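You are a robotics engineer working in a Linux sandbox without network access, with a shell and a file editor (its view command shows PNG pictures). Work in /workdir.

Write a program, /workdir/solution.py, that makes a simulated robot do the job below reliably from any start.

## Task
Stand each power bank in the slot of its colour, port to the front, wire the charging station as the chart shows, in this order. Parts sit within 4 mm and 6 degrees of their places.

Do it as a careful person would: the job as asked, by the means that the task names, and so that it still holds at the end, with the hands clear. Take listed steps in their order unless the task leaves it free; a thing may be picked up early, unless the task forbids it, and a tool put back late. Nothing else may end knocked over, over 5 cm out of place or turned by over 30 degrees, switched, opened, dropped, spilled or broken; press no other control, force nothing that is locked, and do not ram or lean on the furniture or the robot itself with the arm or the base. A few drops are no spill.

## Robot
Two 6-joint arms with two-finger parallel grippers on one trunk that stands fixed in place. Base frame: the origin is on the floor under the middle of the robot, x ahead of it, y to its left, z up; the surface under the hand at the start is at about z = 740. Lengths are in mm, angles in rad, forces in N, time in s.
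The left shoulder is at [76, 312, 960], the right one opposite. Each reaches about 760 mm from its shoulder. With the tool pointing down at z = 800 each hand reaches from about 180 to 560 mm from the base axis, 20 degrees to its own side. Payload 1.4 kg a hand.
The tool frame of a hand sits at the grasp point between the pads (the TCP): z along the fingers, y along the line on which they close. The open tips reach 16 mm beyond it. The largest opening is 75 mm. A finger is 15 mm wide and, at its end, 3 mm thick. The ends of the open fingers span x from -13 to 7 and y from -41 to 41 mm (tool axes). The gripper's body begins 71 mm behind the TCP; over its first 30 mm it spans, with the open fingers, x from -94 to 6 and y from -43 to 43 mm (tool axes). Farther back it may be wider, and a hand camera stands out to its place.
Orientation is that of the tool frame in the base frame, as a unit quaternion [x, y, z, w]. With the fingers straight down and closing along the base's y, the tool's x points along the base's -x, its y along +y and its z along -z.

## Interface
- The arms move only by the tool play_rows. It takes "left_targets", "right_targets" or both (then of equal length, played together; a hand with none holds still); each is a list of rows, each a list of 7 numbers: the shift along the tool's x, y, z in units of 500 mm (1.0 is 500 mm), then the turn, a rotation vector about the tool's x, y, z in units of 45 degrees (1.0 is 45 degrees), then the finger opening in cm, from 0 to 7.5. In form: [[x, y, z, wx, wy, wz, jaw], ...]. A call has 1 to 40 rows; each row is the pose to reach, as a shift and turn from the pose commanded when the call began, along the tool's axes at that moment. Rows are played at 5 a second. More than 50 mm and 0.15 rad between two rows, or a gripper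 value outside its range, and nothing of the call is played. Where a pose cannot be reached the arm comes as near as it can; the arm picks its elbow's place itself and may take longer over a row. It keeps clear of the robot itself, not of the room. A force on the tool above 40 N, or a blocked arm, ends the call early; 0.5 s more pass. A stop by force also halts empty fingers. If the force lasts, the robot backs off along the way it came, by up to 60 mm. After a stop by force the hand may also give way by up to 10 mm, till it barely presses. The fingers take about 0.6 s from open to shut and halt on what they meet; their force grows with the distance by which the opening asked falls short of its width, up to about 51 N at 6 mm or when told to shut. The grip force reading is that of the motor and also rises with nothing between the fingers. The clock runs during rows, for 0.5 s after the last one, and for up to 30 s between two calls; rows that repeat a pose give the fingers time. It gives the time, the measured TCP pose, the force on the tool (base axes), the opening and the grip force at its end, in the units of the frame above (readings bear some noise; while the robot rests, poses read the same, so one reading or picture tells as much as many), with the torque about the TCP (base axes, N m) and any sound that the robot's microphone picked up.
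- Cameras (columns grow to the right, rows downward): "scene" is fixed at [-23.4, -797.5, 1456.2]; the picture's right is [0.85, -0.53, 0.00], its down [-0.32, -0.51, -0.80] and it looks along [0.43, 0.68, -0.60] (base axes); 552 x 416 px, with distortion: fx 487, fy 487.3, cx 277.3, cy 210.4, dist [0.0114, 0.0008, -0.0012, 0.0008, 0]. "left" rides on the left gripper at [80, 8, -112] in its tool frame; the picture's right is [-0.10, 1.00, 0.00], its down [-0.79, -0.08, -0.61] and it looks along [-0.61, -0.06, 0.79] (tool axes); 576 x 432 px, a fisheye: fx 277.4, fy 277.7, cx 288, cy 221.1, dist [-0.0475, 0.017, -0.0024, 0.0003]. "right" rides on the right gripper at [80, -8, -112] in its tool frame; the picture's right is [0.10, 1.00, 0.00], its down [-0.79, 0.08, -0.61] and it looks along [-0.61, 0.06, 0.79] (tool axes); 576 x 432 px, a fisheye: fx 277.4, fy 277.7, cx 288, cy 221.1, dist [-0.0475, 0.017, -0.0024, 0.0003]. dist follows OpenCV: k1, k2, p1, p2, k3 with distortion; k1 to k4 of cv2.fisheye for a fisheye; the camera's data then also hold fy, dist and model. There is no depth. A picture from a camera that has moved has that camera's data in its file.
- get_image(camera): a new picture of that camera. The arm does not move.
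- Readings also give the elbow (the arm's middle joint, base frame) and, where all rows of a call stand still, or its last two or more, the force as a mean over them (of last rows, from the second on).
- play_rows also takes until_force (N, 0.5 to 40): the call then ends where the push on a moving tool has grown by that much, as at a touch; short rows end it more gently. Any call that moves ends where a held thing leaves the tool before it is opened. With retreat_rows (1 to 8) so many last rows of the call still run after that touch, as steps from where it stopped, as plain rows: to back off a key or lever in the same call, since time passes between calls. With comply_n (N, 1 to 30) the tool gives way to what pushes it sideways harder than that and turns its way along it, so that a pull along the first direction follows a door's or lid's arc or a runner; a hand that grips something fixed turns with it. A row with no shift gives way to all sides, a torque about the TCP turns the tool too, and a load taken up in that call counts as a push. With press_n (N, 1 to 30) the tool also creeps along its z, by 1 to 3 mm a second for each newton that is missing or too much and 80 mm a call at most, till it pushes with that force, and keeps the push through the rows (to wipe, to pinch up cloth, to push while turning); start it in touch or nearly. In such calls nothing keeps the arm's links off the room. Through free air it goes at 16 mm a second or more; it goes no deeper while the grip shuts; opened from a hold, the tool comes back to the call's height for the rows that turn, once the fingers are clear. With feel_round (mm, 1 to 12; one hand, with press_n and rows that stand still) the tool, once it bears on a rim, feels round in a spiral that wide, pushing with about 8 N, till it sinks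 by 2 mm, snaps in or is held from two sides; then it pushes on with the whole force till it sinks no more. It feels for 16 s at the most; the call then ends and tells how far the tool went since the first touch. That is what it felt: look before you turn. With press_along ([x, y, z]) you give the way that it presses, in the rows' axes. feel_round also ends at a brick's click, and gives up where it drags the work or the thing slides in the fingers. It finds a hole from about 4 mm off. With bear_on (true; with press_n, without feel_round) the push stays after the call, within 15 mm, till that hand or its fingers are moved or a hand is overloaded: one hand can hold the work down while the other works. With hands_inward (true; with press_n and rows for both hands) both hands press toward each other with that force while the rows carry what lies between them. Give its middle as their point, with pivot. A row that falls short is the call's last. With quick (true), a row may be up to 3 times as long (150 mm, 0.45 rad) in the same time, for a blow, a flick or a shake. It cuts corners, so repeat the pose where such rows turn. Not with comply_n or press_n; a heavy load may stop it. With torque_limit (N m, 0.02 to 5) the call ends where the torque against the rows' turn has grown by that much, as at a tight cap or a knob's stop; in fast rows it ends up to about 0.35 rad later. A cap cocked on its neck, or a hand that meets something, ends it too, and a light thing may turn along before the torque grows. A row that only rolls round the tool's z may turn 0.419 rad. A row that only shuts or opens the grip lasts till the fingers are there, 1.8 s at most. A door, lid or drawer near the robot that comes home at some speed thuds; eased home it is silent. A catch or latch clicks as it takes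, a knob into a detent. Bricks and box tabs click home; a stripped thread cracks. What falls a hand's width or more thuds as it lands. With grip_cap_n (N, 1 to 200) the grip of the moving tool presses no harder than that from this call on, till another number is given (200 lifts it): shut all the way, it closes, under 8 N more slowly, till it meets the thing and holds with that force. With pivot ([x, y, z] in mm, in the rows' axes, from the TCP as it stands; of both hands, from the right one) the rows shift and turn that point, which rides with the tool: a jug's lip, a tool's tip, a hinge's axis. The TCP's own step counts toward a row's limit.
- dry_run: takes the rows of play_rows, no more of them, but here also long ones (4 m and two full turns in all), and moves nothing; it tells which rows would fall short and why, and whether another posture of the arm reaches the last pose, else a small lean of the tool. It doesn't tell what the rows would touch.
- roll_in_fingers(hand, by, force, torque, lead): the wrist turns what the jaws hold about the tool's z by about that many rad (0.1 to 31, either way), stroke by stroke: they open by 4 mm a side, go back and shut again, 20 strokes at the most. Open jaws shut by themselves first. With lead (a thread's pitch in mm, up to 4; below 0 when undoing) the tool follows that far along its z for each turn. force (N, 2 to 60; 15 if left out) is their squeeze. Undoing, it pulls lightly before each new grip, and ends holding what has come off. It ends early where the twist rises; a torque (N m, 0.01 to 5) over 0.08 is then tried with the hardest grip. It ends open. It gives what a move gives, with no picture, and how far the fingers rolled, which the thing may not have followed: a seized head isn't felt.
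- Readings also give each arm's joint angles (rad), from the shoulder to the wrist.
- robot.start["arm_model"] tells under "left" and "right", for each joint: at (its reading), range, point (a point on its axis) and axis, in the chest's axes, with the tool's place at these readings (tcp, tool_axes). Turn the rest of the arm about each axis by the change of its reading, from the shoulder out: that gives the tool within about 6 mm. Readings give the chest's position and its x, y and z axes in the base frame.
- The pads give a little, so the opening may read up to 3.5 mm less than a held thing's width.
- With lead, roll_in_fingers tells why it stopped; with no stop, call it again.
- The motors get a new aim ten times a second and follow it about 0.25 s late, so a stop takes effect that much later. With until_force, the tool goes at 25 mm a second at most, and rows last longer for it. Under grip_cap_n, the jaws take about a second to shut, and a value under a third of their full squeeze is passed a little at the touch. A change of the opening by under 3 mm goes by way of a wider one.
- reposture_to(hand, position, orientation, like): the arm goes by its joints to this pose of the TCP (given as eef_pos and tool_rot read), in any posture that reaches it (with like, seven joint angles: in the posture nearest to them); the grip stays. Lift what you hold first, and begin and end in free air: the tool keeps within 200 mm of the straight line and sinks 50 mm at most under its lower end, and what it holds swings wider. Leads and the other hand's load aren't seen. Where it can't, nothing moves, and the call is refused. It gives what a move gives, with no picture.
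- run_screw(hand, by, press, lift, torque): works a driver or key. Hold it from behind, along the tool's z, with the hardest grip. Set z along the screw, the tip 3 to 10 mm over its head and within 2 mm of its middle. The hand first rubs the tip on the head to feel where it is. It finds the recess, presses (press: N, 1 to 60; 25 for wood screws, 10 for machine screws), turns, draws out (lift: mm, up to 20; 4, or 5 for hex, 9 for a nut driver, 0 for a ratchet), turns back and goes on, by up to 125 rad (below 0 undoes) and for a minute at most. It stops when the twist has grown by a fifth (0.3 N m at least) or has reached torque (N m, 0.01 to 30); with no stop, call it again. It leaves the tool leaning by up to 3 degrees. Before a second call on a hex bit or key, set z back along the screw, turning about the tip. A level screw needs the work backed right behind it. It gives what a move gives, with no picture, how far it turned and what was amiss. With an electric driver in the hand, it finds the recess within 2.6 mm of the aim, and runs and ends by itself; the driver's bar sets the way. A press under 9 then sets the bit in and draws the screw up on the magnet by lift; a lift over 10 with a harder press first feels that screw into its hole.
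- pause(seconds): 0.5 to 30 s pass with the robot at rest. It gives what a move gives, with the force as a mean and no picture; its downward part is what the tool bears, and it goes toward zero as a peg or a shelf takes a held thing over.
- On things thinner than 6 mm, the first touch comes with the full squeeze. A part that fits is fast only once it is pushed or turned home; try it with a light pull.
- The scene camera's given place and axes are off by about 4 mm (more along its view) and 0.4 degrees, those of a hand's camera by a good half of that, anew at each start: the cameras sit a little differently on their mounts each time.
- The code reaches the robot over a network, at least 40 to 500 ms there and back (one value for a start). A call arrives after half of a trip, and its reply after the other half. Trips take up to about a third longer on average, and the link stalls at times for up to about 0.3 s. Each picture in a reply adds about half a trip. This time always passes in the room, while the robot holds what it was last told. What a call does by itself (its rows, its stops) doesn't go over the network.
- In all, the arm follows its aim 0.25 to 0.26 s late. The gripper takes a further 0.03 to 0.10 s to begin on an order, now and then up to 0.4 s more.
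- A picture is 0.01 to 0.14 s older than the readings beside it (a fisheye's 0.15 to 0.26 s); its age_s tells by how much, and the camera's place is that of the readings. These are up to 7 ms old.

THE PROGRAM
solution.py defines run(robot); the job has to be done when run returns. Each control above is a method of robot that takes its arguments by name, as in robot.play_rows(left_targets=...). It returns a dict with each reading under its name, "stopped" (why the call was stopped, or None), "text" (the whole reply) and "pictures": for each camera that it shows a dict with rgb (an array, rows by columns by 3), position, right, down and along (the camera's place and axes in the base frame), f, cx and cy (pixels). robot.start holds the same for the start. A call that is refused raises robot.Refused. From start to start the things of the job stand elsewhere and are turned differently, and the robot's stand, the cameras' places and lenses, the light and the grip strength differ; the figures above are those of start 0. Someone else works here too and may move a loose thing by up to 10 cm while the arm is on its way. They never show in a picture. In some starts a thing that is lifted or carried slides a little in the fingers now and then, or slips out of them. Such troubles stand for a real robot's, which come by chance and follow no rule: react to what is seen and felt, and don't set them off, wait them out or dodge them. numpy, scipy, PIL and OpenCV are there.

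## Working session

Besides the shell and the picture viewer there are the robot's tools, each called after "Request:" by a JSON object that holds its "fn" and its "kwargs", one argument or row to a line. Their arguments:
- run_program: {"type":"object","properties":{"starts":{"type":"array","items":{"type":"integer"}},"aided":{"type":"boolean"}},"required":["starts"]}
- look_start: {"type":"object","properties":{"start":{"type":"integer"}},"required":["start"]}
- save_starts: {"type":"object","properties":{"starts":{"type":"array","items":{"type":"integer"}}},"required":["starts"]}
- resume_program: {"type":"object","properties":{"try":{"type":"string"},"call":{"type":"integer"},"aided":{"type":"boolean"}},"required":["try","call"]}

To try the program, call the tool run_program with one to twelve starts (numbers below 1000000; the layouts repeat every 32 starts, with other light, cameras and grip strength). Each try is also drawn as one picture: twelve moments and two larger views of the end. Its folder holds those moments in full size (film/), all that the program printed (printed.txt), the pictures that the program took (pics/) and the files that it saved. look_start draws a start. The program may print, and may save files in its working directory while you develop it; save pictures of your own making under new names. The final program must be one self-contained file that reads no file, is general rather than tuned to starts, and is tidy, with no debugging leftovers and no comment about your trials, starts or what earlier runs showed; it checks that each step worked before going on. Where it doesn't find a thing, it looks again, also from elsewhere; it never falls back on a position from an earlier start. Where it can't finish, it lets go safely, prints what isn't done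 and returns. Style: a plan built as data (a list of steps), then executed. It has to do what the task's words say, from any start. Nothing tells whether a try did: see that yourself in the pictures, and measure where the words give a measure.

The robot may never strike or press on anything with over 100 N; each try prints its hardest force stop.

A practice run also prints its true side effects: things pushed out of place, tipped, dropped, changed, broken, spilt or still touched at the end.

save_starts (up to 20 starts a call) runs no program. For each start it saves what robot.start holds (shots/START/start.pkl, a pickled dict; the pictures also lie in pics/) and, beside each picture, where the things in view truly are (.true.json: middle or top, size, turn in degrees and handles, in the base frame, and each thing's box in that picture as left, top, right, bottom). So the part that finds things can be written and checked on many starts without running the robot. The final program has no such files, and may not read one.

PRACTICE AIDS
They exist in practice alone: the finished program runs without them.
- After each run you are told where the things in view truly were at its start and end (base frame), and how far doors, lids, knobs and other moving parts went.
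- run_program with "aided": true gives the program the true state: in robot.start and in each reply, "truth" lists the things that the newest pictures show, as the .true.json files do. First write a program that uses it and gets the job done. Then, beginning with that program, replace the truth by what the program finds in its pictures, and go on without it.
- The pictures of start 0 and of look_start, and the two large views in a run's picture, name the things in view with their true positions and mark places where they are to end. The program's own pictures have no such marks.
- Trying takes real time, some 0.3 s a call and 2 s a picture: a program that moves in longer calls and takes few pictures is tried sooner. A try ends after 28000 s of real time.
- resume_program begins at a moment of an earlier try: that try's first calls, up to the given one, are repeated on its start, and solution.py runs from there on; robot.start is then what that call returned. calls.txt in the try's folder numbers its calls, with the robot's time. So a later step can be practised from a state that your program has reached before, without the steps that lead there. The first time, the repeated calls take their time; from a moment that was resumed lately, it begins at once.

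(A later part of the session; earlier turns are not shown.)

```bash
cd /workdir; cat src/00_head.py src/10_geom.py src/50_arm.py
```

```text
"""Stand three power banks in their slots, then wire the charging station."""
import contextlib
import copy
import functools
import itertools
import re
from dataclasses import dataclass, field

import cv2
import numpy as np
from scipy import ndimage
from scipy.spatial.transform import Rotation


# ---------------------------------------------------------------- geometry

DEG = np.pi / 180
TABLE = 740.0
UP = np.array([0.0, 0.0, 1.0])
FINGERS_DOWN = np.diag([-1.0, 1.0, -1.0])


def rx(a):
    c, s = np.cos(a), np.sin(a)
    return np.array([[1, 0, 0], [0, c, -s], [0, s, c]])


def ry(a):
    c, s = np.cos(a), np.sin(a)
    return np.array([[c, 0, s], [0, 1, 0], [-s, 0, c]])


def rz(a):
    c, s = np.cos(a), np.sin(a)
    return np.array([[c, -s, 0], [s, c, 0], [0, 0, 1]])


def pose(place=(0, 0, 0), axes=None):
    """A 4 x 4 rigid transform."""
    T = np.eye(4)
    T[:3, 3] = place
    if axes is not None:
        T[:3, :3] = axes
    return T


def shifted(T, step):
    return pose(step) @ T


def lifted(T, height):
    return shifted(T, height * UP)


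def inv(T):
    return pose(-T[:3, :3].T @ T[:3, 3], T[:3, :3].T)


def apply(T, points):
    return np.asarray(points, float) @ T[:3, :3].T + T[:3, 3]


def nudge(step):
    """The transform for a step of six numbers: a shift and a rotation vector."""
    return pose(step[:3], cv2.Rodrigues(np.array(step[3:], float))[0])


def offset(A, B):
    """The step, in A's axes, that takes A to B."""
    D = inv(A) @ B
    return np.r_[D[:3, 3], Rotation.from_matrix(D[:3, :3]).as_rotvec()]


def adjoint(T):
    """Carries small steps from the frame T to the frame that T is given in."""
    A = np.zeros((6, 6))
    A[:3, :3] = A[3:, 3:] = T[:3, :3]
    A[:3, 3:] = np.cross(T[:3, 3], T[:3, :3].T).T
    return A


def spread(shift, degrees):
    """A covariance from standard deviations in mm and in degrees."""
    return np.diag(np.r_[np.broadcast_to(shift, 3), np.broadcast_to(degrees, 3) * DEG] ** 2.0)


def apart(A, B):
    return np.linalg.norm(A[:3, 3] - B[:3, 3])


def heading(T):
    return np.arctan2(T[1, 0], T[0, 0])


def wrap(angle):
    return (angle + np.pi) % (2 * np.pi) - np.pi


def unit(v):
    return v / (np.linalg.norm(v, axis=-1, keepdims=True) + 1e-12)


def grid(*axes):
    """All combinations of the given values, one to a row."""
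    return np.stack(np.meshgrid(*axes, indexing="ij"), -1).reshape(-1, len(axes)).astype(float)


def tool_axes(yaw, lean):
    """Fingers down, then leant forward by `lean`, then turned about the vertical."""
    return rz(yaw) @ ry(-lean) @ FINGERS_DOWN


# ---------------------------------------------------------------- the arms

SHOULDERS = {"left": np.array([60.0, 300, 960]), "right": np.array([60.0, -300, 960])}
UPPER_ARM, FOREARM, WRIST, HAND = 264.0, np.array([245.0, 0, 60]), 74.0, np.array([44, 0, 166.3])
FOREARM_LENGTH, FOREARM_BEND = np.linalg.norm(FOREARM), np.arctan2(FOREARM[2], FOREARM[0])
LOWEST = np.array([-100, -70, 24, -83, -83, -113]) * DEG
HIGHEST = np.array([100, 100, 165, 83, 83, 113]) * DEG
STIFFNESS = np.array([80, 80, 80, 10, 10, 10]) * 1000.0             # N mm a radian
FRICTION = np.array([0.43, 0.5, 0.66, 1.08, 1.05, 0.83]) * DEG      # how far a joint trails its aim
LOAD_FRICTION = np.array([0, 0.13, 0.08, 0.3, 0, 0]) * DEG / 1000   # and how much more for a N mm of load
DROOP = np.array([0, 0.03, 0.03, 0.07, 0, 0]) * DEG / 1000          # how far its motor gives way to that load
BANK_WEIGHT = 1.9
WIND_UP = np.array([1.0, 1.5, 1.5, 2.0, 2.0, 2.0]) * DEG            # travel that surely breaks it loose
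FLEX = np.array([0.3, 0.07, 0.04, 0.04, 0.12, 0.08])                # a link trails its motor by this part
SAG = np.array([0, 0.06, 0.17, 0, 0, 0]) * DEG / 1000               # a link sags this much for a N mm
LEVERS = np.array([450, 450, 380, 260, 180, 50])                    # from each joint to the fingertips


def chain(hand, q):
    """For six joint angles: a point on each axis, the axes, and the tool's pose."""
    turn = rz(q[0])
    shoulder = SHOULDERS[hand] + 20 * turn[:, 0]
    elbow = shoulder + turn @ ry(q[1]) @ (UPPER_ARM * UP)
    wrist = elbow + turn @ ry(q[1] + q[2] - np.pi / 2) @ FOREARM
    pitched = turn @ ry(q[1] + q[2] + q[3] - np.pi)
    swung = pitched @ rx(q[4])
    swivel = wrist - WRIST * pitched[:, 2]
    axes = swung @ rz(q[5]) @ FINGERS_DOWN
    return (np.array([SHOULDERS[hand], shoulder, elbow, wrist, swivel, swivel]),
            np.array([UP, turn[:, 1], turn[:, 1], turn[:, 1], pitched[:, 0], swung[:, 2]]),
            pose(swivel + axes @ HAND, axes))


def bend(out, up):
    """Shoulder and elbow angles that put the wrist so far out and up, or None."""
    cosine = (out ** 2 + up ** 2 - UPPER_ARM ** 2 - FOREARM_LENGTH ** 2) / (2 * UPPER_ARM * FOREARM_LENGTH)
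    if abs(cosine) > 1:
        return None
    elbow = np.arccos(cosine)
    inner = np.arctan2(FOREARM_LENGTH * np.sin(elbow), UPPER_ARM + FOREARM_LENGTH * cosine)
    return np.arctan2(out, up) - inner, elbow + FOREARM_BEND


def joints_of(hand, T):
    """The six joint angles for a pose of the tool, or None."""
    swivel = T[:3, 3] - T[:3, :3] @ HAND - SHOULDERS[hand]
    turn = np.arctan2(swivel[1], swivel[0])
    M = rz(-turn) @ T[:3, :3] @ FINGERS_DOWN
    pitch = np.arctan2(M[0, 2], M[2, 2])
    angles = bend(np.hypot(*swivel[:2]) - 20 + WRIST * np.sin(pitch), swivel[2] + WRIST * np.cos(pitch))
    if angles is None:
        return None
    return np.array([turn, *angles, pitch + np.pi - sum(angles),
                     np.arcsin(np.clip(-M[1, 2], -1, 1)), np.arctan2(M[1, 0], M[1, 1])])


def twists(hand, q):
    """How the tool moves for a small turn of each joint: one step in the base frame to a column."""
    points, axes, _ = chain(hand, q)
    return np.c_[np.cross(points, axes), axes].T


def loads(hand, q):
    """The torques that the arm's weight puts on its joints."""
    points, axes, tool = chain(hand, q)
    weights = np.array([14, 10, 4.4, 9.8])
    middles = np.r_[(points[1:4] + points[2:5]) / 2, [apply(tool, [-40, 0, -110])]]
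    torques = np.zeros(6)
    for j in (1, 2, 3):
        torques[j] = weights[j - 1:] @ (middles[j - 1:] - points[j]) @ [axes[j, 1], -axes[j, 0], 0]
    return torques


class Trouble(Exception):
    """A step went wrong; it may be tried again."""


class Link:
    """The robot, with its latest readings and the sounds that it has heard."""

    def __init__(self, robot):
        self.robot, self.reply, self.sounds, self.arms = robot, robot.start, set(), []

    def call(self, control, **arguments):
        try:
            reply = getattr(self.robot, control)(**arguments)
        except self.robot.Refused as refusal:
            raise Trouble(f"{control} was refused: {refusal}") from refusal
        self.sounds |= set(re.findall("[a-z]+", str(reply.get("heard"))))
        if control != "get_image":
            self.reply = reply
        return reply

    def heard(self, sound):
        """Tells if this sound has come since it was last asked for."""
        came = sound in self.sounds
        self.sounds.discard(sound)
        return came


class Bearings:
    """A Kalman filter for where the station stands and how far each arm's readings are off.

    Its state: the station's x, y, z and heading; then, for each arm, six joint offsets and a step
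    from the reckoned tool frame to the real one.
    """
    FIRST = {"left": 4, "right": 16}

    def __init__(self):
        arm = np.r_[np.full(6, 2.0 * DEG), np.full(3, 1.0), np.full(3, 0.6 * DEG)]
        self.state = np.r_[np.zeros(2), TABLE, np.zeros(25)]
        self.covariance = np.diag(np.r_[30, 30, 1.0, 5 * DEG, arm, arm] ** 2)

    @property
    def station(self):
        return pose(self.state[:3], rz(self.state[3]))

    def joint_offsets(self, hand):
        return self.state[self.FIRST[hand]:][:6]

    def hand_offset(self, hand):
        return nudge(self.state[self.FIRST[hand]:][6:12])

    def loosen(self, hand, travel):
        """The offsets change a little as the joints travel."""
        joints = self.FIRST[hand] + np.arange(6)
        self.covariance[joints, joints] += (0.04 * DEG) ** 2 + (0.15 * DEG) ** 2 * min(travel, 1.5)

    def slope(self, arm):
        """How the station, as this arm's camera sees it, moves with the state."""
        H, first = np.zeros((6, len(self.state))), self.FIRST[arm.hand]
        back = adjoint(inv(self.station))
        H[:3, :3], H[5, 3] = self.station[:3, :3].T, 1
        H[:, first:first + 6] = -back @ twists(arm.hand, arm.bent(arm.joints))
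        H[:, first + 6:first + 12] = -back @ adjoint(arm.tool)
        return H

    def doubt(self, arm):
        H = self.slope(arm)
        return H @ self.covariance @ H.T

    def correct(self, arm, fit):
        """Takes in a fit of the station to a picture of this arm's camera."""
        noise = np.linalg.inv(0.5 * fit.information + np.linalg.inv(spread(40, 10))) + spread(0.1, 0.03)
        before = self.state.copy()
        for _ in range(3):
            H = self.slope(arm)
            miss = offset(inv(arm.camera) @ self.station, fit.pose) + H @ (self.state - before)
            gain = self.covariance @ H.T @ np.linalg.inv(H @ self.covariance @ H.T + noise)
            self.state = before + gain @ miss
        self.covariance = self.covariance - gain @ H @ self.covariance
        self.covariance = (self.covariance + self.covariance.T) / 2


class Arm:
    """Drives one arm by its joints, with their friction and their offsets made up for."""

    def __init__(self, link, hand, bearings):
        self.link, self.hand, self.bearings = link, hand, bearings
        link.arms.append(self)
        self.aim = self.motors
        self.jaw = min(self.opening, WIDE_OPEN)
        self.learnt = np.zeros((2, 6))                  # more of a lead for each joint, going down and up
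        self.mount = None                               # the camera in the tool's frame
        self.held = None                                # the thing in the fingers
        self.hold = None                                # and its pose in the tool's frame

    # ---- what the readings tell

    def reading(self, name):
        return self.link.reply[f"{self.hand}_{name}"]

    @property
    def read_pose(self):
        axes = Rotation.from_quat(self.reading("tool_rot")).as_matrix()
        return pose(self.reading("eef_pos"), axes)

    @property
    def opening(self):
        return self.reading("opening")

    @property
    def motors(self):
        """The joint readings, refined by that of the tool's place, which has more digits."""
        read, side = self.reading("joint angles"), 1 if self.hand == "right" else -1
        q = np.array([side * read[0], read[1], read[3], read[4], side * (np.pi / 2 - read[5]), -side * read[6]])
        points, axes, tool = chain(self.hand, q)
        J = np.cross(axes, tool[:3, 3] - points).T
        miss = self.reading("eef_pos") - tool[:3, 3]
        return q + J.T @ np.linalg.solve(J @ J.T + 100.0 ** 2 * np.eye(3), miss)

    @property
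    def joints(self):
        motors = self.motors
        return motors - FLEX * (self.aim - motors)

    def bent(self, q):
        return q + self.bearings.joint_offsets(self.hand) + SAG * loads(self.hand, q)

    def tool_at(self, q):
        return chain(self.hand, self.bent(q))[2] @ self.bearings.hand_offset(self.hand)

    @property
    def tool(self):
        return self.tool_at(self.joints)

    @property
    def camera(self):
        return self.tool @ self.mount

    def joints_for(self, T, spare=0.0):
        """The joint angles that bring the real tool to T, or None if it is out of reach."""
        q = joints_of(self.hand, T @ inv(self.bearings.hand_offset(self.hand)))
        if q is None:
            return None
        q = q - self.bearings.joint_offsets(self.hand)
        if (q < LOWEST + spare).any() or (q > HIGHEST - spare).any():
            return None
        return q - SAG * loads(self.hand, q)

    # ---- motion

    def take_aim(self, q):
        """Sets the commanded pose afresh, to that of these joint angles."""
        T, side = chain(self.hand, q)[2], 1 if self.hand == "right" else -1
        like = [side * q[0], q[1], 0, q[2], q[3], np.pi / 2 - side * q[4], -side * q[5]]
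        try:
            self.link.call("reposture_to", hand=self.hand, position=T[:3, 3].tolist(),
                           orientation=Rotation.from_matrix(T[:3, :3]).as_quat().tolist(),
                           like=[float(a) for a in like])
            self.aim = np.array(q)
        except Trouble:
            self.aim = self.motors

    def play(self, aims, rest=0, jaw=None):
        """Commands these joint angles, one set to a row, and then rests for so many rows."""
        self.jaw = self.jaw if jaw is None else min(jaw, WIDE_OPEN)
        steps, before = [], self.aim
        for aim in aims:
            step = offset(chain(self.hand, before)[2], chain(self.hand, aim)[2])
            count = int(max(np.linalg.norm(step[:3]) / 42, np.linalg.norm(step[3:]) / 0.13)) + 1
            steps.extend(np.linspace(before, aim, count + 1)[1:])
            before = aim
        steps += [before] * rest
        start = self.joints
        for first in range(0, len(steps), 40):
            origin, batch = chain(self.hand, self.aim)[2], steps[first:first + 40]
            rows = [(offset(origin, chain(self.hand, q)[2]) / np.repeat([500, np.pi / 4], 3)).tolist()
                    + [float(self.jaw) / 10] for q in batch]
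            reply = self.link.call("play_rows", **{self.hand + "_targets": rows})
            self.aim = batch[-1]
            if reply["stopped"] or "short by" in reply["text"]:
                for arm in self.link.arms:              # a stop resets the commanded poses of both
                    arm.take_aim(arm.motors)
                raise Trouble(reply["stopped"] or f"the {self.hand} arm fell short")
        self.bearings.loosen(self.hand, np.abs(self.joints - start).max())

    def strain(self, q, force, point):
        """How far the aims must lead the joints at these angles, for a point in the tool's frame to press so."""
        points, axes, tool = chain(self.hand, self.bent(q))
        return np.cross(axes, apply(tool, point) - points) @ force / STIFFNESS

    def lead(self, q, steps):
        """How far the aims must lead the joints at these angles, for them to move the way of `steps`."""
        load = loads(self.hand, q)
        friction = FRICTION + LOAD_FRICTION * np.abs(load)
        lead = np.where(steps > 0, self.learnt[1] + friction, self.learnt[0] - friction) - DROOP * load
        if self.held is not None and self.held.is_bank:
            lead += self.strain(q, BANK_WEIGHT * UP, self.hold[:3, 3])
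        return lead

    def aims_along(self, path):
        """Aims that take the joints through these angles: each joint is led by as much as it trails."""
        before, lead, aims = self.joints, self.aim - self.joints, []
        for q in path:
            lead = np.where(np.abs(q - before) * LEVERS > 0.1, self.lead(q, q - before), lead)
            aims.append(q + lead)
            before = q
        return aims

    def follow(self, path, rest=2, jaw=None, free=True):
        """Takes the joints through these angles. In free air it learns how far they trail."""
        steps = np.diff([self.joints, *path], axis=0)[-5:]
        self.play(self.aims_along(path), rest, jaw)
        surprise = self.aim - self.joints - self.lead(self.joints, steps[-1])
        steady = (steps * steps[-1] > 0).all(0) & (np.abs(steps.sum(0)) > WIND_UP) & (np.abs(surprise) < 0.8 * DEG)
        if free and rest:
            self.learnt[(steps[-1] > 0).astype(int), range(6)] += 0.25 * surprise * steady

    def reach(self, T):
        q = self.joints_for(T)
        if q is None:
            raise Trouble(f"out of the {self.hand} arm's reach")
        return q

    def line_to(self, goal, step):
        """The joint angles along a straight line to this pose, as far as it is within reach."""
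        start = self.tool
        whole = offset(start, goal)
        count = int(max(np.linalg.norm(whole[:3]), 250 * np.linalg.norm(whole[3:])) / step) + 1
        path = [self.joints_for(start @ nudge(whole * (i + 1) / count)) for i in range(count)]
        return [q for q in path if q is not None] or [self.joints]

    def slide(self, goal, step=10.0, **options):
        self.follow(self.line_to(goal, step), **options)

    def stroke(self, goal, way, run_up, beyond):
        """Backs off, then passes through `goal` along `way` in one stroke, with all joints sliding."""
        there = self.reach(goal)
        travel = there - self.reach(shifted(goal, -run_up * way))
        extra = np.where(travel > 0, 1, -1) * np.maximum(WIND_UP - np.abs(travel), 0)
        start, back = there - travel - extra, []
        left = run_up - (goal[:3, 3] - self.tool[:3, 3]) @ way
        if left > 8:
            back = self.line_to(shifted(self.tool, -0.6 * left * way), 0.4 * left)
        lead = self.lead(there, travel)
        parts = np.linspace(0, 1 + beyond / run_up, int((run_up + beyond) / 4) + 2)[1:]
        self.play(self.aims_along(back + [start, start]) +
                  [there + lead - (1 - part) * travel - max(0, 1 - part / 0.6) * extra for part in parts], 2)

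    def shove(self, force, point):
        """A short push with this force, after which the arm goes slack."""
        push = self.joints + self.strain(self.joints, force, apply(inv(self.tool), point))
        with contextlib.suppress(Trouble):              # a hard push may count as a blocked arm
            self.play([push, push, self.joints], 2)

    def rub(self, goal, force):
        """Slides to a pose while the fingertips press down with this force."""
        extra = self.strain(self.joints, -force * UP, FINGERTIP)
        self.play([aim + extra for aim in self.aims_along(self.line_to(goal, 7))], 1)

    def grip(self, jaw, rest=0):
        self.play([self.aim], rest, jaw)
```

```bash
cd /workdir; cat dev/kf.py; cat dev/kf2.py
```

```text
from bf import *
D=load(); np.set_printoptions(precision=2,suppress=True,linewidth=200)
QN=np.array([0,30,90,60,0,0])*DEG
def run_filter(S,W0,c):
    n=15+6*c['gm']; F={'left':4,'right':4+n}; x=np.zeros(4+2*n); P=np.zeros((4+2*n,)*2); P[:4,:4]=np.diag(np.r_[30,30,c['z'],5*DEG]**2)
    x[:4]=*S[0]['W'][:2,3],740,heading(S[0]['W']); sag=np.array(c['sag'])*DEG/1000
    for h,f in F.items():
        sd=np.r_[np.array(c['sd'])*DEG,np.full(3,c['hs']),np.full(3,c['hr']*DEG),np.full(3,c['bs']),np.array(c['tr'])[:6*c['gm']]*DEG]; M=np.eye(n)
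        x[f:f+6]=np.array(c['mean'])*DEG
        if c['base']:
            pts,ax,T=chain(h,QN); M[12:15,:6]=-np.cross(ax,T[:3,3]-pts).T
            x[f+12:f+15]=M[12:15,:6]@(x[f:f+6]+sag*loads(h,QN))
        P[f:f+n,f:f+n]=M@np.diag(sd**2)@M.T
    out=[]; cnt={'left':0,'right':0}
    for s in S:
        h=s['hand']; f=F[h]; j=f+np.arange(6); q=s['motors']-np.array(c['flex'])*(s['aim']-s['motors'])
        for t in s['travel']:
            P[j,j]+=(c['q0']*DEG)**2+(np.array(c['q1'])*DEG)**2*min(t,1.5)
            if c['gm']:
                k=np.exp(-t/c['tau']-c['t0']); i=j+15; x[i]*=k; P[i]*=k; P[:,i]*=k; P[i,i]+=(1-k*k)*(np.array(c['tr'])*DEG)**2
        def bent(x): return q+x[f:f+6]+sag*loads(h,q)+(x[f+15:f+21] if c['gm'] else 0)
        def tool(x): return shifted(chain(h,bent(x))[2]@nudge(x[f+6:f+12]),x[f+12:f+15])
        def St(x): return pose(x[:3],rz(x[3]))
        tipm=apply(inv(s['pose'])@inv(s['mount']),FINGERTIP); tipe=apply(inv(St(x))@tool(x),FINGERTIP)
        rot=np.linalg.norm(offset(inv(tool(x)@s['mount'])@St(x),s['pose'])[3:])/DEG
        out.append((cnt[h],s['found'],sum(s['travel']),*(tipe-tipm),rot)); cnt[h]+=1
        R=np.linalg.inv(c['inf']*s['info']+np.linalg.inv(spread(40,10)))+spread(*c['r']); b=x.copy()
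        for _ in range(3 if cnt[h]<3 else 1):
            W=St(x); back=adjoint(inv(W)); H=np.zeros((6,len(x))); H[:3,:3],H[5,3]=W[:3,:3].T,1
            H[:,f:f+6]=-back@adjoint(pose(x[f+12:f+15]))@twists(h,bent(x)); H[:,f+6:f+12]=-back@adjoint(tool(x)); H[:,f+12:f+15]=-back[:,:3]
            if c['gm']: H[:,f+15:f+21]=H[:,f:f+6]
            miss=offset(inv(tool(x)@s['mount'])@W,s['pose'])+H@(x-b); K=P@H.T@np.linalg.inv(H@P@H.T+R); x=b+K@miss
        P=P-K@H@P; P=(P+P.T)/2
    return np.array(out),np.r_[x[:3]-W0[:3,3],x[3]/DEG]
OLD=dict(gm=0,base=0,z=1,sd=[2]*6,mean=[0]*6,hs=1,hr=.6,bs=0,tr=[0]*6,sag=[0,.06,.17,0,0,0],flex=list(FLEX),q0=.04,q1=.15,inf=.5,r=(.1,.03),tau=1,t0=0)
def ev(name,c):
    O=[run_filter(S,W,c) for W,S in D.values()]; E=np.vstack([o[0] for o in O]); We=np.array([o[1] for o in O])
    E=E[E[:,1]>100]; d=np.linalg.norm(E[:,3:6],axis=1); pc=lambda m,v=d: np.percentile(v[m],[50,90,99])
    print('%-16s'%name,'early',pc((E[:,0]>0)&(E[:,0]<6)),'far',pc((E[:,0]>5)&(E[:,2]>1)),'rot',pc((E[:,0]>5)&(E[:,2]>1),E[:,6]),'near',pc((E[:,0]>5)&(E[:,2]<=1)),'W',np.sqrt((We**2).mean(0)),flush=True)
NEW={**OLD,'base':1,'sd':[.5,.8,.6,3.5,1.6,2.5],'bs':1.5}
if __name__=='__main__':
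    ev('old',OLD); ev('base',NEW)
    N2={**NEW,'sag':[0,.1,0,.35,0,0]}; ev('sag',N2)
    for q1 in (.1,.06): ev('q1 %.2f'%q1,{**N2,'q1':q1})
    ev('q0',{**N2,'q1':.06,'q0':.02})
    ev('r',{**N2,'q1':.06,'r':(.3,.08)})
    ev('gm',{**N2,'q1':.03,'q0':0,'gm':1,'tr':[.12,.06,.08,.2,.15,.2],'tau':.5,'t0':.1})
from kf import *
import kf
N2={**NEW,'sag':[0,.1,0,.35,0,0],'q1':.08,'r':(.2,.05)}
GM={**N2,'q1':.03,'q0':0,'gm':1,'tr':[.12,.06,.08,.2,.15,.2],'tau':.5,'t0':.1,'r':(.1,.03)}
for name,c in (('old',OLD),('new',N2),('gm',GM)):
    O=np.vstack([run_filter(S,W,c)[0] for a,(W,S) in D.items() if int(a.split('_')[1])%32==19])
    O=O[(O[:,1]>100)&(O[:,0]>0)]; print(name,np.percentile(np.linalg.norm(O[:,3:6],axis=1),[50,90,99,100]))
    O=np.vstack([run_filter(S,W,c)[0] for a,(W,S) in D.items()])
    O=O[(O[:,1]>100)&(O[:,0]>5)]; print('   axes far',O[O[:,2]>1,3:6].std(0),O[O[:,2]>1,3:6].mean(0),'near',O[O[:,2]<1,3:6].std(0),O[O[:,2]<1,3:6].mean(0))
ev('N2',N2)
ev('flex0',{**N2,'flex':[.4,.06,.02,.04,.14,.08]})
ev('sag b',{**N2,'sag':[0,.1,0,.6,0,0]})
ev('sag c',{**N2,'sag':[0,.03,0,.5,0,0]})
ev('mean',{**N2,'mean':[0,-.5,0,0,0,0],'sd':[.4,.5,.5,3,1.5,2.3],'hs':.7,'hr':.4,'bs':1})
ev('q1 vec',{**N2,'q1':[.1,.04,.05,.12,.1,.15]})
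ev('gm',GM)
ev('gm2',{**GM,'tau':.2})
ev('gm3',{**GM,'tr':[.15,.05,.06,.15,.15,.2]})
ev('gm4',{**GM,'q1':.015})
```

```bash
cd /workdir; cat src/80_job.py src/70_ways.py
```

```text
# ---------------------------------------------------------------- looking and moving about

PARKED = {"left": np.array([25, -12, 95, 72, 0, 0]) * DEG, "right": np.array([-25, -12, 95, 72, 0, 0]) * DEG}
FIRST_VIEWS = [(30, 40, -15, 25, 350), (20, 150, -60, 25, 330), (20, 260, 0, 10, 320)]   # x, y, yaw, lean, range
SEARCH_SPOTS = np.r_[grid([-120], [-480, -300, -120, 60, 240, 420]), grid([50, 230], [-480, 420]),
                     [(230, 250), (150, -330), (150, 0)]]
LEVELS = [70, 100, 140, 190, 260, 330]      # heights at which the fingertips may travel
CELL = 4.0


class Workplace:
    """The two arms, the station, and what is known of the loose things."""

    def __init__(self, robot):
        self.link, self.bearings = Link(robot), Bearings()
        self.arms = {hand: Arm(self.link, hand, self.bearings) for hand in SHOULDERS}
        self.banks = {ink: Thing("bank", ink) for ink in SLOTS}
        self.leads = {ink: [Thing("large", ink), Thing("small", ink)] for ink in LEAST_INK}
        self.leads["dark"] = [Thing("round", "dark"), Thing("round", "dark")]
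        self.cells = np.stack(np.meshgrid(*[np.arange(*span, CELL) for span in TABLE_TOP.T], [0], indexing="ij"),
                              -1)[:, :, 0]
        self.bare = np.zeros(self.cells.shape[:2], bool)        # where the table was last seen empty
        self.last_places = {}                                   # about where things are whose pose is lost
        self.station_known = self.surveyed = False
        self.chart = pose((200, 0, 0))                          # in the station's frame
        self.active = None

    @property
    def station(self):
        return self.bearings.station

    def things(self):
        return list(self.banks.values()) + [plug for lead in self.leads.values() for plug in lead]

    def partner(self, plug):
        return next(other for other in self.leads[plug.ink] if other is not plug)

    def slot(self, bank):
        return self.station @ pose(IN_SLOT + (0, SLOTS[bank.ink], 0))

    def place_of(self, thing):
        return self.last_places.get(thing) if thing.pose is None else thing.pose[:3, 3]

    def lose(self, thing, place):
        """Notes that a thing now lies somewhere near this place."""
        thing.pose, thing.silhouettes, self.last_places[thing] = None, [], np.r_[place[:2], TABLE]

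    def port_y(self, port):
        if port in HUB_PORTS:
            return HUB_PORTS[port][1]
        return OTHER_PORTS[port] if port in OTHER_PORTS else SLOTS[port.split()[0]]

    def mouth(self, port):
        """A frame in the mouth of a port, with x pointing into it."""
        if port.endswith("bank"):
            return self.banks[port.split()[0]].pose @ pose(BANK_PORT)
        return self.station @ pose((0, self.port_y(port), PORT_HEIGHT))

    def home(self, thing):
        return self.slot(thing) if thing.is_bank else self.mouth(thing.port) @ pose((-thing.size[0] / 2, 0, 0))

    def local(self, point):
        return apply(inv(self.station), point)

    def standing(self, *ignored):
        """The things that stand in the way: banks, and plugs that are in their ports."""
        held = [arm.held for arm in self.arms.values()]
        return [thing for thing in self.things() if thing.pose is not None and (thing.is_bank or thing.placed)
                and thing not in ignored and thing not in held]

    def obstacles(self, *ignored):
        """What stands on the table, as (pose, boxes in that frame)."""
        chart = self.station @ self.chart
        return [(self.station, STATION.boxes), (chart @ CHART_LEAN, CHART_BOARD), (chart, CHART_FOOT)] \
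            + [(thing.pose, thing.shape.boxes[:3]) for thing in self.standing(*ignored)]

    def room(self, *ignored):
        known = self.obstacles(*ignored) + [(self.station, np.r_[RACK, WALL])] if self.station_known else []
        return Room([(np.eye(4), ROBOT_BODY)] + known)

    def is_bare(self, points):
        cells = np.round((self.local(points)[:, :2] - TABLE_TOP[0]) / CELL).astype(int)
        return ((cells >= 0) & (cells < self.bare.shape)).all() and self.bare[cells[:, 0], cells[:, 1]].all()

    # ---- moving

    def balls(self, arm, opening=None):
        opening = max(arm.jaw, arm.opening) if opening is None else opening
        if arm.held is None:
            return hand_balls(opening)
        return np.r_[hand_balls(arm.opening), thing_balls(arm.held, arm.hold)]

    def use(self, arm):
        """Gets the other arm out of the way."""
        if self.active not in (None, arm):
            self.move(self.active, PARKED[self.active.hand], rest=0)
        self.active = arm

    def move(self, arm, q, jaw=None, rest=3, height=0):
        """Takes the arm through free air to these joint angles, by the lowest clear way above `height`."""
        room, balls, start = self.room(), self.balls(arm, max(arm.jaw, jaw or 0)), arm.joints

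        def gap(posture):
            T = arm.tool_at(posture)
            return min(room.clearance(T, balls), over_table(T, balls))

        def tip(posture):
            return apply(arm.tool_at(posture), FINGERTIP)

        def wanted(posture):
            return min(25, *[least + 0.35 * np.hypot(*(tip(posture) - place)[:2]) for place, least in ends])

        def climb(posture, level):
            rise = TABLE + level - tip(posture)[2]
            return [posture] + [raised(arm, posture, part) for part in np.arange(rise, 5, -90)[::-1]]

        ends = [(tip(end), gap(end) - 3) for end in (start, q)]
        tethered = arm.held is not None and not arm.held.is_bank and self.partner(arm.held).placed
        ways = []
        for level in [height] + [level for level in LEVELS[:3 if tethered else None] if level > height]:
            path = swing(climb(start, level) + climb(q, level)[::-1])
            gaps = np.array([gap(posture) for posture in path])
            shortfall = max(0, ([wanted(posture) for posture in path] - gaps).max())
            if gaps.min() > min(6, ends[0][1], ends[1][1]) - 4:
                ways.append((shortfall ** 2 / 10 + level / 30, path))
            if ways and shortfall < 3:
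                break
        if not ways:
            raise Trouble(f"no clear way for the {arm.hand} arm")
        arm.follow(min(ways, key=lambda way: way[0])[1], rest, jaw)
        if rest and apart(arm.tool, arm.tool_at(q)) > 30:
            arm.play([arm.joints])
            raise Trouble(f"the {arm.hand} arm was held up")

    def park(self):
        for arm in self.arms.values():
            try:
                self.move(arm, PARKED[arm.hand])
            except Trouble:
                arm.take_aim(PARKED[arm.hand])

    def go(self, arm, T, **options):
        q = arm.reach(T)
        self.use(arm)
        self.move(arm, q, **options)

    # ---- looking

    def look(self, arm):
        """Takes a picture, and takes fresh bearings from the station if it shows."""
        picture = Picture(self.link.call("get_image", camera=arm.hand)["pictures"][arm.hand])
        if arm.mount is None:
            self.find_fingers(arm, picture)
        for part in hand_parts(arm.opening):
            picture.cover(apply(inv(arm.mount), part), 1)
        view = View(picture, arm.camera)
        if not self.station_known:
            station = spot_station(view)
            self.bearings.state[[0, 1, 3]] = *station[:2, 3], heading(station)
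        if self.sight_station(arm, view):
            view.station = self.station
        view.camera = arm.camera
        points = apply(self.station, self.cells)
        pixels = view.pixels(points)
        seen = picture.shows(pixels) & (np.linalg.norm(points - view.camera[:3, 3], axis=-1) < 450)
        self.bare[seen] = picture.nearest(ndimage.binary_erosion(view.masks["bare"]), pixels[seen])
        return view

    def find_fingers(self, arm, picture):
        """Finds how the camera really sits on the hand."""
        given, shape = inv(picture.camera) @ arm.read_pose, finger_shape(arm.opening)
        fit = fit_shape(picture, shape, best_swing(picture, shape, given, 12), spread(2.5, 0.3),
                        (6, 4, 3, 2, 2), given)
        if fit.share < 0.7:
            raise Trouble(f"the {arm.hand} fingers don't show well")
        arm.mount = inv(fit.pose)

    def sight_station(self, arm, view):
        """Fits the station and the banks in its slots to a view, and corrects the bearings by it."""
        banks = [bank for bank in self.banks.values() if bank.placed]
        shape = station_shape(*[(bank.ink, round(self.local(bank.pose[:3, 3])[1], 1)) for bank in banks])
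        hidden = np.zeros(view.picture.clear.shape, bool)
        for thing in self.standing(*banks):
            hidden |= view.outline_of(thing.pose, thing.shape.boxes, 2)
        if arm.held is not None:
            hidden |= view.outline_of(arm.tool @ arm.hold, arm.held.shape.boxes, 2)
        picture, before = view.picture.without(hidden), self.station
        expected, doubt = inv(arm.camera) @ before, self.bearings.doubt(arm)
        unsure = np.sqrt(np.trace(doubt[:3, :3])) > 9
        for rough in (True,) if unsure else (False, True):
            seen = best_swing(picture, shape, expected, 35 if unsure else 15, (-4, -2, 0, 2, 4)) \
                if rough else expected
            fit = fit_shape(picture, shape, seen, 9 * doubt + spread(2, 0.5),
                            (10, 8, 6, 4, 3, 2, 2) if unsure else (6, 4, 2, 2), expected)
            if fit.share > 0.55 and fit.found > (90 if unsure else 40):
                self.bearings.correct(arm, fit)
                self.station_known = True
                for thing in self.things():
                    if thing.pose is not None:
                        thing.pose = self.station @ inv(before) @ thing.pose
                return True
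        return False

    def survey(self):
        """Shows both cameras the station from several sides, and notes the things that they see."""
        views = []
        for arm in self.arms.values():
            arm.take_aim(PARKED[arm.hand])
        for hand, side in (("right", -1), ("left", 1)):
            for x, y, yaw, lean, distance in FIRST_VIEWS:
                station = self.station if self.station_known else pose((480, 0, TABLE))
                try:
                    self.go(self.arms[hand], viewpoint(apply(station, (x, side * y, 0)), side * yaw * DEG,
                                                       lean * DEG, distance), jaw=WIDE_OPEN)
                    views.append(self.look(self.arms[hand]))
                except Trouble:
                    continue
        views = [view for view in views if view.station is not None]
        if len(views) < 3 or any(arm.mount is None for arm in self.arms.values()):
            raise Trouble("the station wasn't found")
        for view in views:
            view.camera, view.station = self.station @ inv(view.station) @ view.camera, self.station
        self.chart = inv(self.station) @ spot_chart(views, self.station)
        for view in views:
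            for things in [[bank] for bank in self.banks.values()] + list(self.leads.values()):
                self.spot(view, things, farthest=480)
        self.surveyed = True

    def look_from(self, poses, point, ignored=()):
        """Takes a picture from the first of these (arm, tool pose) that has a free view of the point."""
        room, balls, blocking = self.room(), hand_balls(WIDE_OPEN), self.room(*ignored)
        for arm, T in poses:
            ray = np.c_[np.linspace(point, apply(T, EYE), 16)[1:], np.zeros(15)]
            if arm.joints_for(T, 2 * DEG) is not None and over_table(T, balls) > 30 \
                    and room.clearance(T, balls) > 20 and blocking.clearance(np.eye(4), ray) > 3:
                with contextlib.suppress(Trouble):
                    self.go(arm, T, jaw=WIDE_OPEN)
                    return self.look(arm)
        return None

    def look_at(self, point, distance=230, turn=0, ignored=(), steep=False):
        """Brings the nearer camera to where it sees this point well, and takes a picture."""
        ways = sorted(grid([0, 60, 120], [-5, 10, 25, 40][not steep:], [0, -30, 30, -60, 60]),
                      key=lambda way: way[0] / 3 + way[1] + abs(way[2] - turn))
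        return self.look_from(
            ((arm, viewpoint(point, bearing(arm, point) / 2 + yaw * DEG, lean * DEG, distance + farther))
             for arm in self.nearest_arms(point) for farther, lean, yaw in ways), point, ignored)

    def look_for_port(self, bank):
        """Looks at one end of a bank, to tell which of them has the port."""
        ways = sorted(grid([0, 1], [0, -20, 20, -40, 40], [30, 40, 20], [210, 270]),
                      key=lambda way: abs(way[1]) + abs(way[2] - 30) + way[3] / 4)
        middle = bank.pose[:3, 3]
        for skipped in range(2):
            poses = [(arm, viewpoint(apply(bank.pose, BANK_PORT * (1 - 2 * back)),
                                     heading(bank.pose) + (180 * back + yaw) * DEG, lean * DEG, distance))
                     for back, yaw, lean, distance in ways[24 * skipped:] for arm in self.nearest_arms(middle)]
            view = self.look_from(poses, middle, [bank])
            if view is None or not self.spot(view, [bank]) or bank.port_seen:
                return

    def nearest_arms(self, point):
        return sorted(self.arms.values(), key=lambda arm: np.linalg.norm(point - SHOULDERS[arm.hand])
                      - 90 * (arm is self.active))

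    def hidden(self, view, wanted):
        """The part of a picture that the station, the chart or other things fill."""
        hidden = view.outline_of(self.station, GAPS if wanted[0].ink == "dark" else [], 2)
        if not wanted[0].is_bank:
            hidden |= view.off_table(self.station)
        for T, boxes in self.obstacles(*wanted):
            hidden |= view.outline_of(T, boxes, 8 if boxes is CHART_BOARD else 2)
        return hidden

    def fit_bank(self, view, bank, hidden):
        """The best fit of a bank: on the table, in its slot, or else, by the latest views, lying anyhow."""
        fits = [spot_bank(view, bank, hidden)]
        if bank.pose is not None and apart(bank.pose, self.slot(bank)) < 25:
            fits.append(spot_slotted(view, bank, [bank.pose, self.slot(bank) @ pose((0, 0, 4), ry(5 * DEG))]))
        fits = sorted(filter(None, fits), key=lambda fit: -fit.share)
        if bank.tries and not (fits and fits[0].share > 0.88):
            alike = view.outline_of(self.station, STATION.boxes[STATION.box_inks == INKS.index(bank.ink)], 2) \
                | view.outline_of(self.station @ self.chart @ CHART_LEAN, CHART_BOARD, 8)
            silhouette = Silhouette(view, bank.ink, hidden, alike)
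            if len(silhouette.rays) > 30:
                bank.silhouettes = bank.silhouettes[-2:] + [silhouette]
                fits.insert(0, spot_tumbled(bank.silhouettes, bank.shape, fits))
        return next(filter(None, fits), None)

    def spot(self, view, things, farthest=np.inf):
        """Looks for a bank, or for the loose plugs of a lead, in a view. Returns those that it saw.

        With `farthest`, only a sighting that is nearer than that and than the last one counts.
        """
        hidden = self.hidden(view, things)
        if things[0].is_bank:
            fit = self.fit_bank(view, things[0], hidden)
            sightings = [] if fit is None else [("bank", fit)]
        else:
            sightings = spot_plugs(view, sorted({plug.kind for plug in things}), things[0].ink, hidden)
        seen = []
        for kind, fit in sightings:
            distance, place = apart(fit.pose, view.camera), apply(inv(self.station), fit.pose[:3, 3])
            alike = [thing for thing in things if thing.kind == kind and thing not in seen]
            if not alike or (np.abs(place[:2] - TABLE_TOP.mean(0)) > np.ptp(TABLE_TOP, axis=0) / 2 + 10).any():
                continue
            thing = min(alike, key=lambda one: 25 if one.pose is None else apart(one.pose, fit.pose))
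            if distance < farthest and (farthest == np.inf or thing.pose is None or distance < thing.range):
                thing.pose = self.facing(view, thing, levelled(thing, fit.pose, view.camera[:3, 3]))
                thing.range = distance
                seen.append(thing)
        return seen

    def facing(self, view, thing, T):
        """Of the poses in which a bank has the same outline, the one that suits its port and its lettering."""
        if not thing.is_bank:
            return T

        def likeness(A, B):
            return np.trace(A[:3, :3].T @ B[:3, :3])

        alike = [T @ turn @ pose(axes=roll) for turn in (np.eye(4), HALF_TURN) for roll in ON_EDGE]
        same = thing.pose is not None and apart(T, thing.pose) < 25 \
            and max(likeness(one, thing.pose) for one in alike) > 2.5
        T = max(alike, key=lambda one: likeness(one, thing.pose if same else self.station))
        thing.port_seen &= bool(same)
        if thing.tries and is_upside_down(view, T):
            T = T @ pose(axes=ON_EDGE[1])
        for one in (T, T @ HALF_TURN):
            port = spot_port(view, thing.ink, one)
            if port is not None and not 0.5 * PLAIN_PORT < port[0] < 1.5 * PLAIN_PORT:
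                thing.port_seen = True
                return one if port[0] > PLAIN_PORT else one @ HALF_TURN
        return T

    def spot_at(self, place, things, distance, turn):
        view = self.look_at(place, distance, turn, things)
        return [] if view is None else self.spot(view, things)

    def find(self, wanted, turn=0):
        """Looks closely at a bank or at loose plugs of a lead; searches the table if they aren't there.

        Returns those of the wanted things that it saw.
        """
        first = wanted[0]
        known = [self.place_of(thing) for thing in wanted if self.place_of(thing) is not None]
        if not first.is_bank and self.partner(first).placed:
            known.append(self.partner(first).pose[:3, 3] * [1, 1, 0] + TABLE * UP - 90 * self.station[:3, 0])
        spots = sorted(apply(self.station, np.c_[SEARCH_SPOTS, np.zeros(len(SEARCH_SPOTS))]),
                       key=lambda spot: np.linalg.norm(spot - (known + [self.station[:3, 3]])[0]))
        looks = [(place, 230 if first.pose is not None else 280, turn) for place in known[:1]]
        looks += [(place, 300, turn + 40) for place in known]
        for place, distance, yaw in looks + [(spot, 300, yaw) for yaw in (turn, -50) for spot in spots]:
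            seen = self.spot_at(place, wanted, distance, yaw)
            if seen and all(one.range > 330 or has_fallen(one) or len(one.silhouettes) == 1 for one in seen):
                seen = self.spot_at(min(seen, key=wanted.index).pose[:3, 3], wanted, 230, yaw - 45) or seen
            if seen:
                return seen
        raise Trouble(f"the {first} wasn't found")


# ---------------------------------------------------------------- keeping clear, and ways to grip

ROBOT_BODY = np.array([[(-200, -430, 500), (163, 430, 915)], [(-60, 230, 900), (125, 370, 1080)],
                       [(-60, -370, 900), (125, -230, 1080)]], float)
HALF_TURN = pose(axes=rz(np.pi))
REGRIP = 6.0                    # what a grip costs more if the thing must be set down again


class Room:
    """Boxes that the hand keeps clear of: a list of (pose, boxes in that frame)."""

    def __init__(self, groups):
        self.groups = []
        for T, boxes in groups:
            self.add(T, boxes)

    def add(self, T, boxes):
        self.groups.append((inv(T), boxes.mean(1), (boxes[:, 1] - boxes[:, 0]) / 2))

    def clearance(self, T, balls):
        points, least = apply(T, balls[:, :3]), np.inf
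        for into, middles, halves in self.groups:
            beyond = np.abs(apply(into, points)[:, None] - middles) - halves
            distance = np.linalg.norm(np.maximum(beyond, 0), axis=2) + np.minimum(beyond.max(2), 0)
            least = min(least, (distance.min(1, initial=np.inf) - balls[:, 3]).min())
        return least


def over_table(T, balls):
    return (apply(T, balls[:, :3])[:, 2] - balls[:, 3]).min() - TABLE


def thing_balls(thing, T=np.eye(4)):
    """Points on a thing, in the frame that its pose T is given in."""
    points = np.concatenate([grid(*[np.linspace(a, b, 2 + int((b - a) / 15)) for a, b in box.T])
                             for box in thing.shape.boxes[:2]])
    return np.c_[apply(T, points), np.zeros(len(points))]


def bearing(arm, point):
    return np.arctan2(*(point - SHOULDERS[arm.hand])[1::-1])


def leant(arm, T, most=60):
    """Joint angles for the tool at T, leant outward about its fingertips as far as that needs; or None."""
    tip = apply(T, FINGERTIP)
    out = rz(bearing(arm, tip))
    for lean in range(0, most + 1, 10):
        axes = out @ ry(-lean * DEG) @ out.T @ T[:3, :3]
        q = arm.joints_for(pose(tip - axes @ FINGERTIP, axes))
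        if q is not None:
            return q
    return None


def raised(arm, q, height):
    """A posture with the fingers so much higher, leant outward and drawn in as far as that needs."""
    T, out = lifted(arm.tool_at(q), height), rz(q[0])
    for lean, inward in sorted(grid(np.arange(0, 61, 10), np.arange(-40, 201, 20)),
                               key=lambda pair: pair[0] + abs(pair[1])):
        found = arm.joints_for(pose(T[:3, 3] - inward * out[:, 0], out @ ry(-lean * DEG) @ out.T @ T[:3, :3]))
        if found is not None:
            return found
    return q


def swing(postures, step=40):
    """Joint angles from one posture to the next, gentle at the end."""
    path = []
    for a, b in zip(postures, postures[1:]):
        count = int(max(np.linalg.norm((b - a) * LEVERS), 330 * np.abs(b - a).max()) / step) + 1
        path.extend(np.linspace(a, b, count + 1)[1:])
    before = path[-2] if len(path) > 1 else postures[0]
    return path[:-1] + [before + (path[-1] - before) * part for part in (0.6, 0.9, 1.0)]


def viewpoint(target, yaw, lean, distance):
    """A pose of the tool from which its camera has a free view of the target."""
    axes = tool_axes(yaw, lean)
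    return pose(target - axes @ (EYE + distance * np.array([-0.3, 0, 0.954])), axes)


def upright(thing, T=None):
    """A frame on the thing with z as near to up as may be and y across it, and its size in that frame."""
    T = thing.pose if T is None else T
    turn = max(ON_EDGE + FLAT + ON_END * thing.is_bank,
               key=lambda one: T[2, :3] @ one[:, 2] * (1 if thing.is_bank else 1 + 0.6 * abs(one[2, 2])))
    return T @ pose(axes=turn), thing.size @ np.abs(turn).round()


def slant(frame):
    """By how many degrees a frame is rolled about its x, in steps of ten."""
    return round(np.arctan2(frame[2, 1], frame[2, 2]) / DEG, -1)


def has_fallen(thing, T=None):
    T = thing.pose if T is None else T
    return thing.is_bank and T is not None and T[2, 2] < np.abs(T[2, :2]).max()


def merit(axes):
    """How near a bank that is turned so has come to standing: 2 upright, 1 on its end, else 0."""
    return 2 * (axes[2, 2] > 0.7) + (abs(axes[2, 0]) > 0.7)


def best_stance(thing, hold):
    """The best way to turn a held thing for setting it down, with the hand still above it.

    A bank that lay flat or upside down comes to stand on its end, and from there upright. A plug that is held
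    by its broad sides is tilted, one way and then the other, so that it drops flat.
    """
    stances = ON_EDGE * int(abs(hold[1, 1]) > 0.7)
    if thing.is_bank:
        stances = sorted(stances + ON_END + FLAT, key=merit, reverse=True)
    else:
        stances += [rx(roll * DEG) for roll in (-40, 40, -140, 140)[::(-1) ** len(thing.tries)]]
    return min(stances, key=lambda stance: max(stance[2] @ hold[2, :3], -0.54 if thing.is_bank else -0.4))


def levelled(thing, T, eye=None):
    """A pose made level if it nearly is; and moved along the line of sight from `eye` to rest on the table."""
    frame, size = upright(thing, T)
    above, place = frame[2, 3] - TABLE - size[2] / 2, frame[:3, 3]
    if frame[2, 2] < np.cos((9 if above < 4 else 5) * DEG):
        return T
    if eye is not None and above < 4:
        place = place - (place - eye) * above / (place - eye)[2]
    return pose(place, rz(heading(frame))) @ inv(frame) @ T


def squared(hold):
    """How a thing lies in the hand once the pads have shut on it, if it lay at `hold` before."""
    k = 1 + np.abs(hold[1, 1:3]).argmax()
    turn = Rotation.align_vectors([[0, np.sign(hold[1, k]), 0]], [hold[:3, k]])[0].as_matrix()
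    return pose(hold[:3, 3] * [1, 0, 1], turn @ hold[:3, :3])


def excess(thing, hold, opening):
    """How much wider the shut fingers stand than they should on a thing that lies in them so."""
    return opening + 1 - np.abs(hold[1, :3]) @ thing.size


def gripped(thing, hold, opening):
    """How a thing that lay at `hold` is held at this opening: a flat plug may also be held by two corners."""
    holds = [squared(hold)]
    if thing.kind in ("large", "small"):
        broad = min(holds[0], holds[0] @ pose(axes=FLAT[0]), key=lambda one: abs(one[1, 2]))
        holds = [broad @ pose(axes=rx(roll * DEG)) for roll in (0, 35, -35, 90, -90)]
    return min(holds, key=lambda one: abs(excess(thing, one, opening)) + np.linalg.norm(offset(one, hold)[3:]) / 4)


@dataclass
class Grip:
    """A way to take a thing: the tool's pose in the thing's upright frame, and the opening beforehand."""
    tool: np.ndarray
    opening: float
    spare: float                # room between each open finger and the thing
    cost: float


def fingers_on(point, axes, opening):
    """The tool's pose with the fingertips' middle over a point and their lowest corner level with it."""
    corners = grid([FINGER[0, 1], FINGER_BACK], [-opening / 2 - 3, opening / 2 + 3], [0]) @ axes.T
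    return pose(point - corners[:, 2].min() * UP - axes @ FINGERTIP, axes)


@functools.cache
def plug_grips(rolled, *size):
    """The grips on a plug that lies rolled by so many degrees; the hand rolls with it."""
    grips, lying = [], rx(rolled * DEG)
    for back, skew, lean, roll, spare in grid([0, 1], [0, -15, 15, -30, 30], [33, 28, 40, 20, 0, -20, -35, 45],
                                              [0, -7, 7], [7, 4]):
        axes = rx((np.clip(rolled, -40, 40) + roll) * DEG) @ tool_axes((180 * back + skew) * DEG, lean * DEG)
        opening = (2 * spare + size[1] + 12 * abs(np.sin(skew * DEG))) / np.cos(skew * DEG)
        tool = fingers_on(np.array([-1.0, 0, -np.abs(lying[2]) @ size / 2]), axes, opening)
        tool = shifted(tool, [0, -apply(tool, FINGERTIP)[2] * axes[2, 1] / axes[1, 1], 0])
        cost = 1.5 * back + abs(skew) / 10 + abs(roll) / 4 + abs(lean - 33) / 20 \
            + abs(spare - (4 if abs(rolled) > 20 else 7)) / 2
        grips.append(Grip(pose(axes=lying.T) @ tool, opening, spare, cost))
    return sorted(grips, key=lambda grip: grip.cost)


@functools.cache
def bank_grips(fallen, *size):
    """A fallen bank is best gripped with a strong lean: it can then be given a quarter turn."""
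    leans = {43: 0, 50: 0, 37: 1, -43: 1, 20: 1, 0: 1} if fallen else {15: 0, 0: 0.75, 30: 0.75, 42: 1.35, -15: 1.5}
    grips = []
    for back, lean, along, gap, skew, roll, shallow in grid([0, 1], list(leans), [0, -15, 15, -30, 30], [24, 16, 10],
                                                            [0, -15, 15, -30, 30], [0, -10, 10, -20, 20],
                                                            [0, 6][:1 + (size[2] == BANK[1])]):
        axes = rx(roll * DEG) @ tool_axes((180 * back + skew) * DEG, lean * DEG)
        tip = np.array([along, 0.0, size[2] / 2 - max(18, 0.36 * size[2]) + shallow])
        opening = size[1] + gap + 0.5 * abs(skew) + 0.3 * abs(roll)
        cost = leans[lean] + (along / 15) ** 2 + (24 - gap) / 8 + abs(skew) / 3 + abs(roll) / 2 + shallow / 3
        if opening <= WIDE_OPEN and abs(along) < 0.4 * size[0]:
            grips.append(Grip(pose(tip - axes @ FINGERTIP, axes), opening, gap / 2, cost))
    return sorted(grips, key=lambda grip: grip.cost)
```

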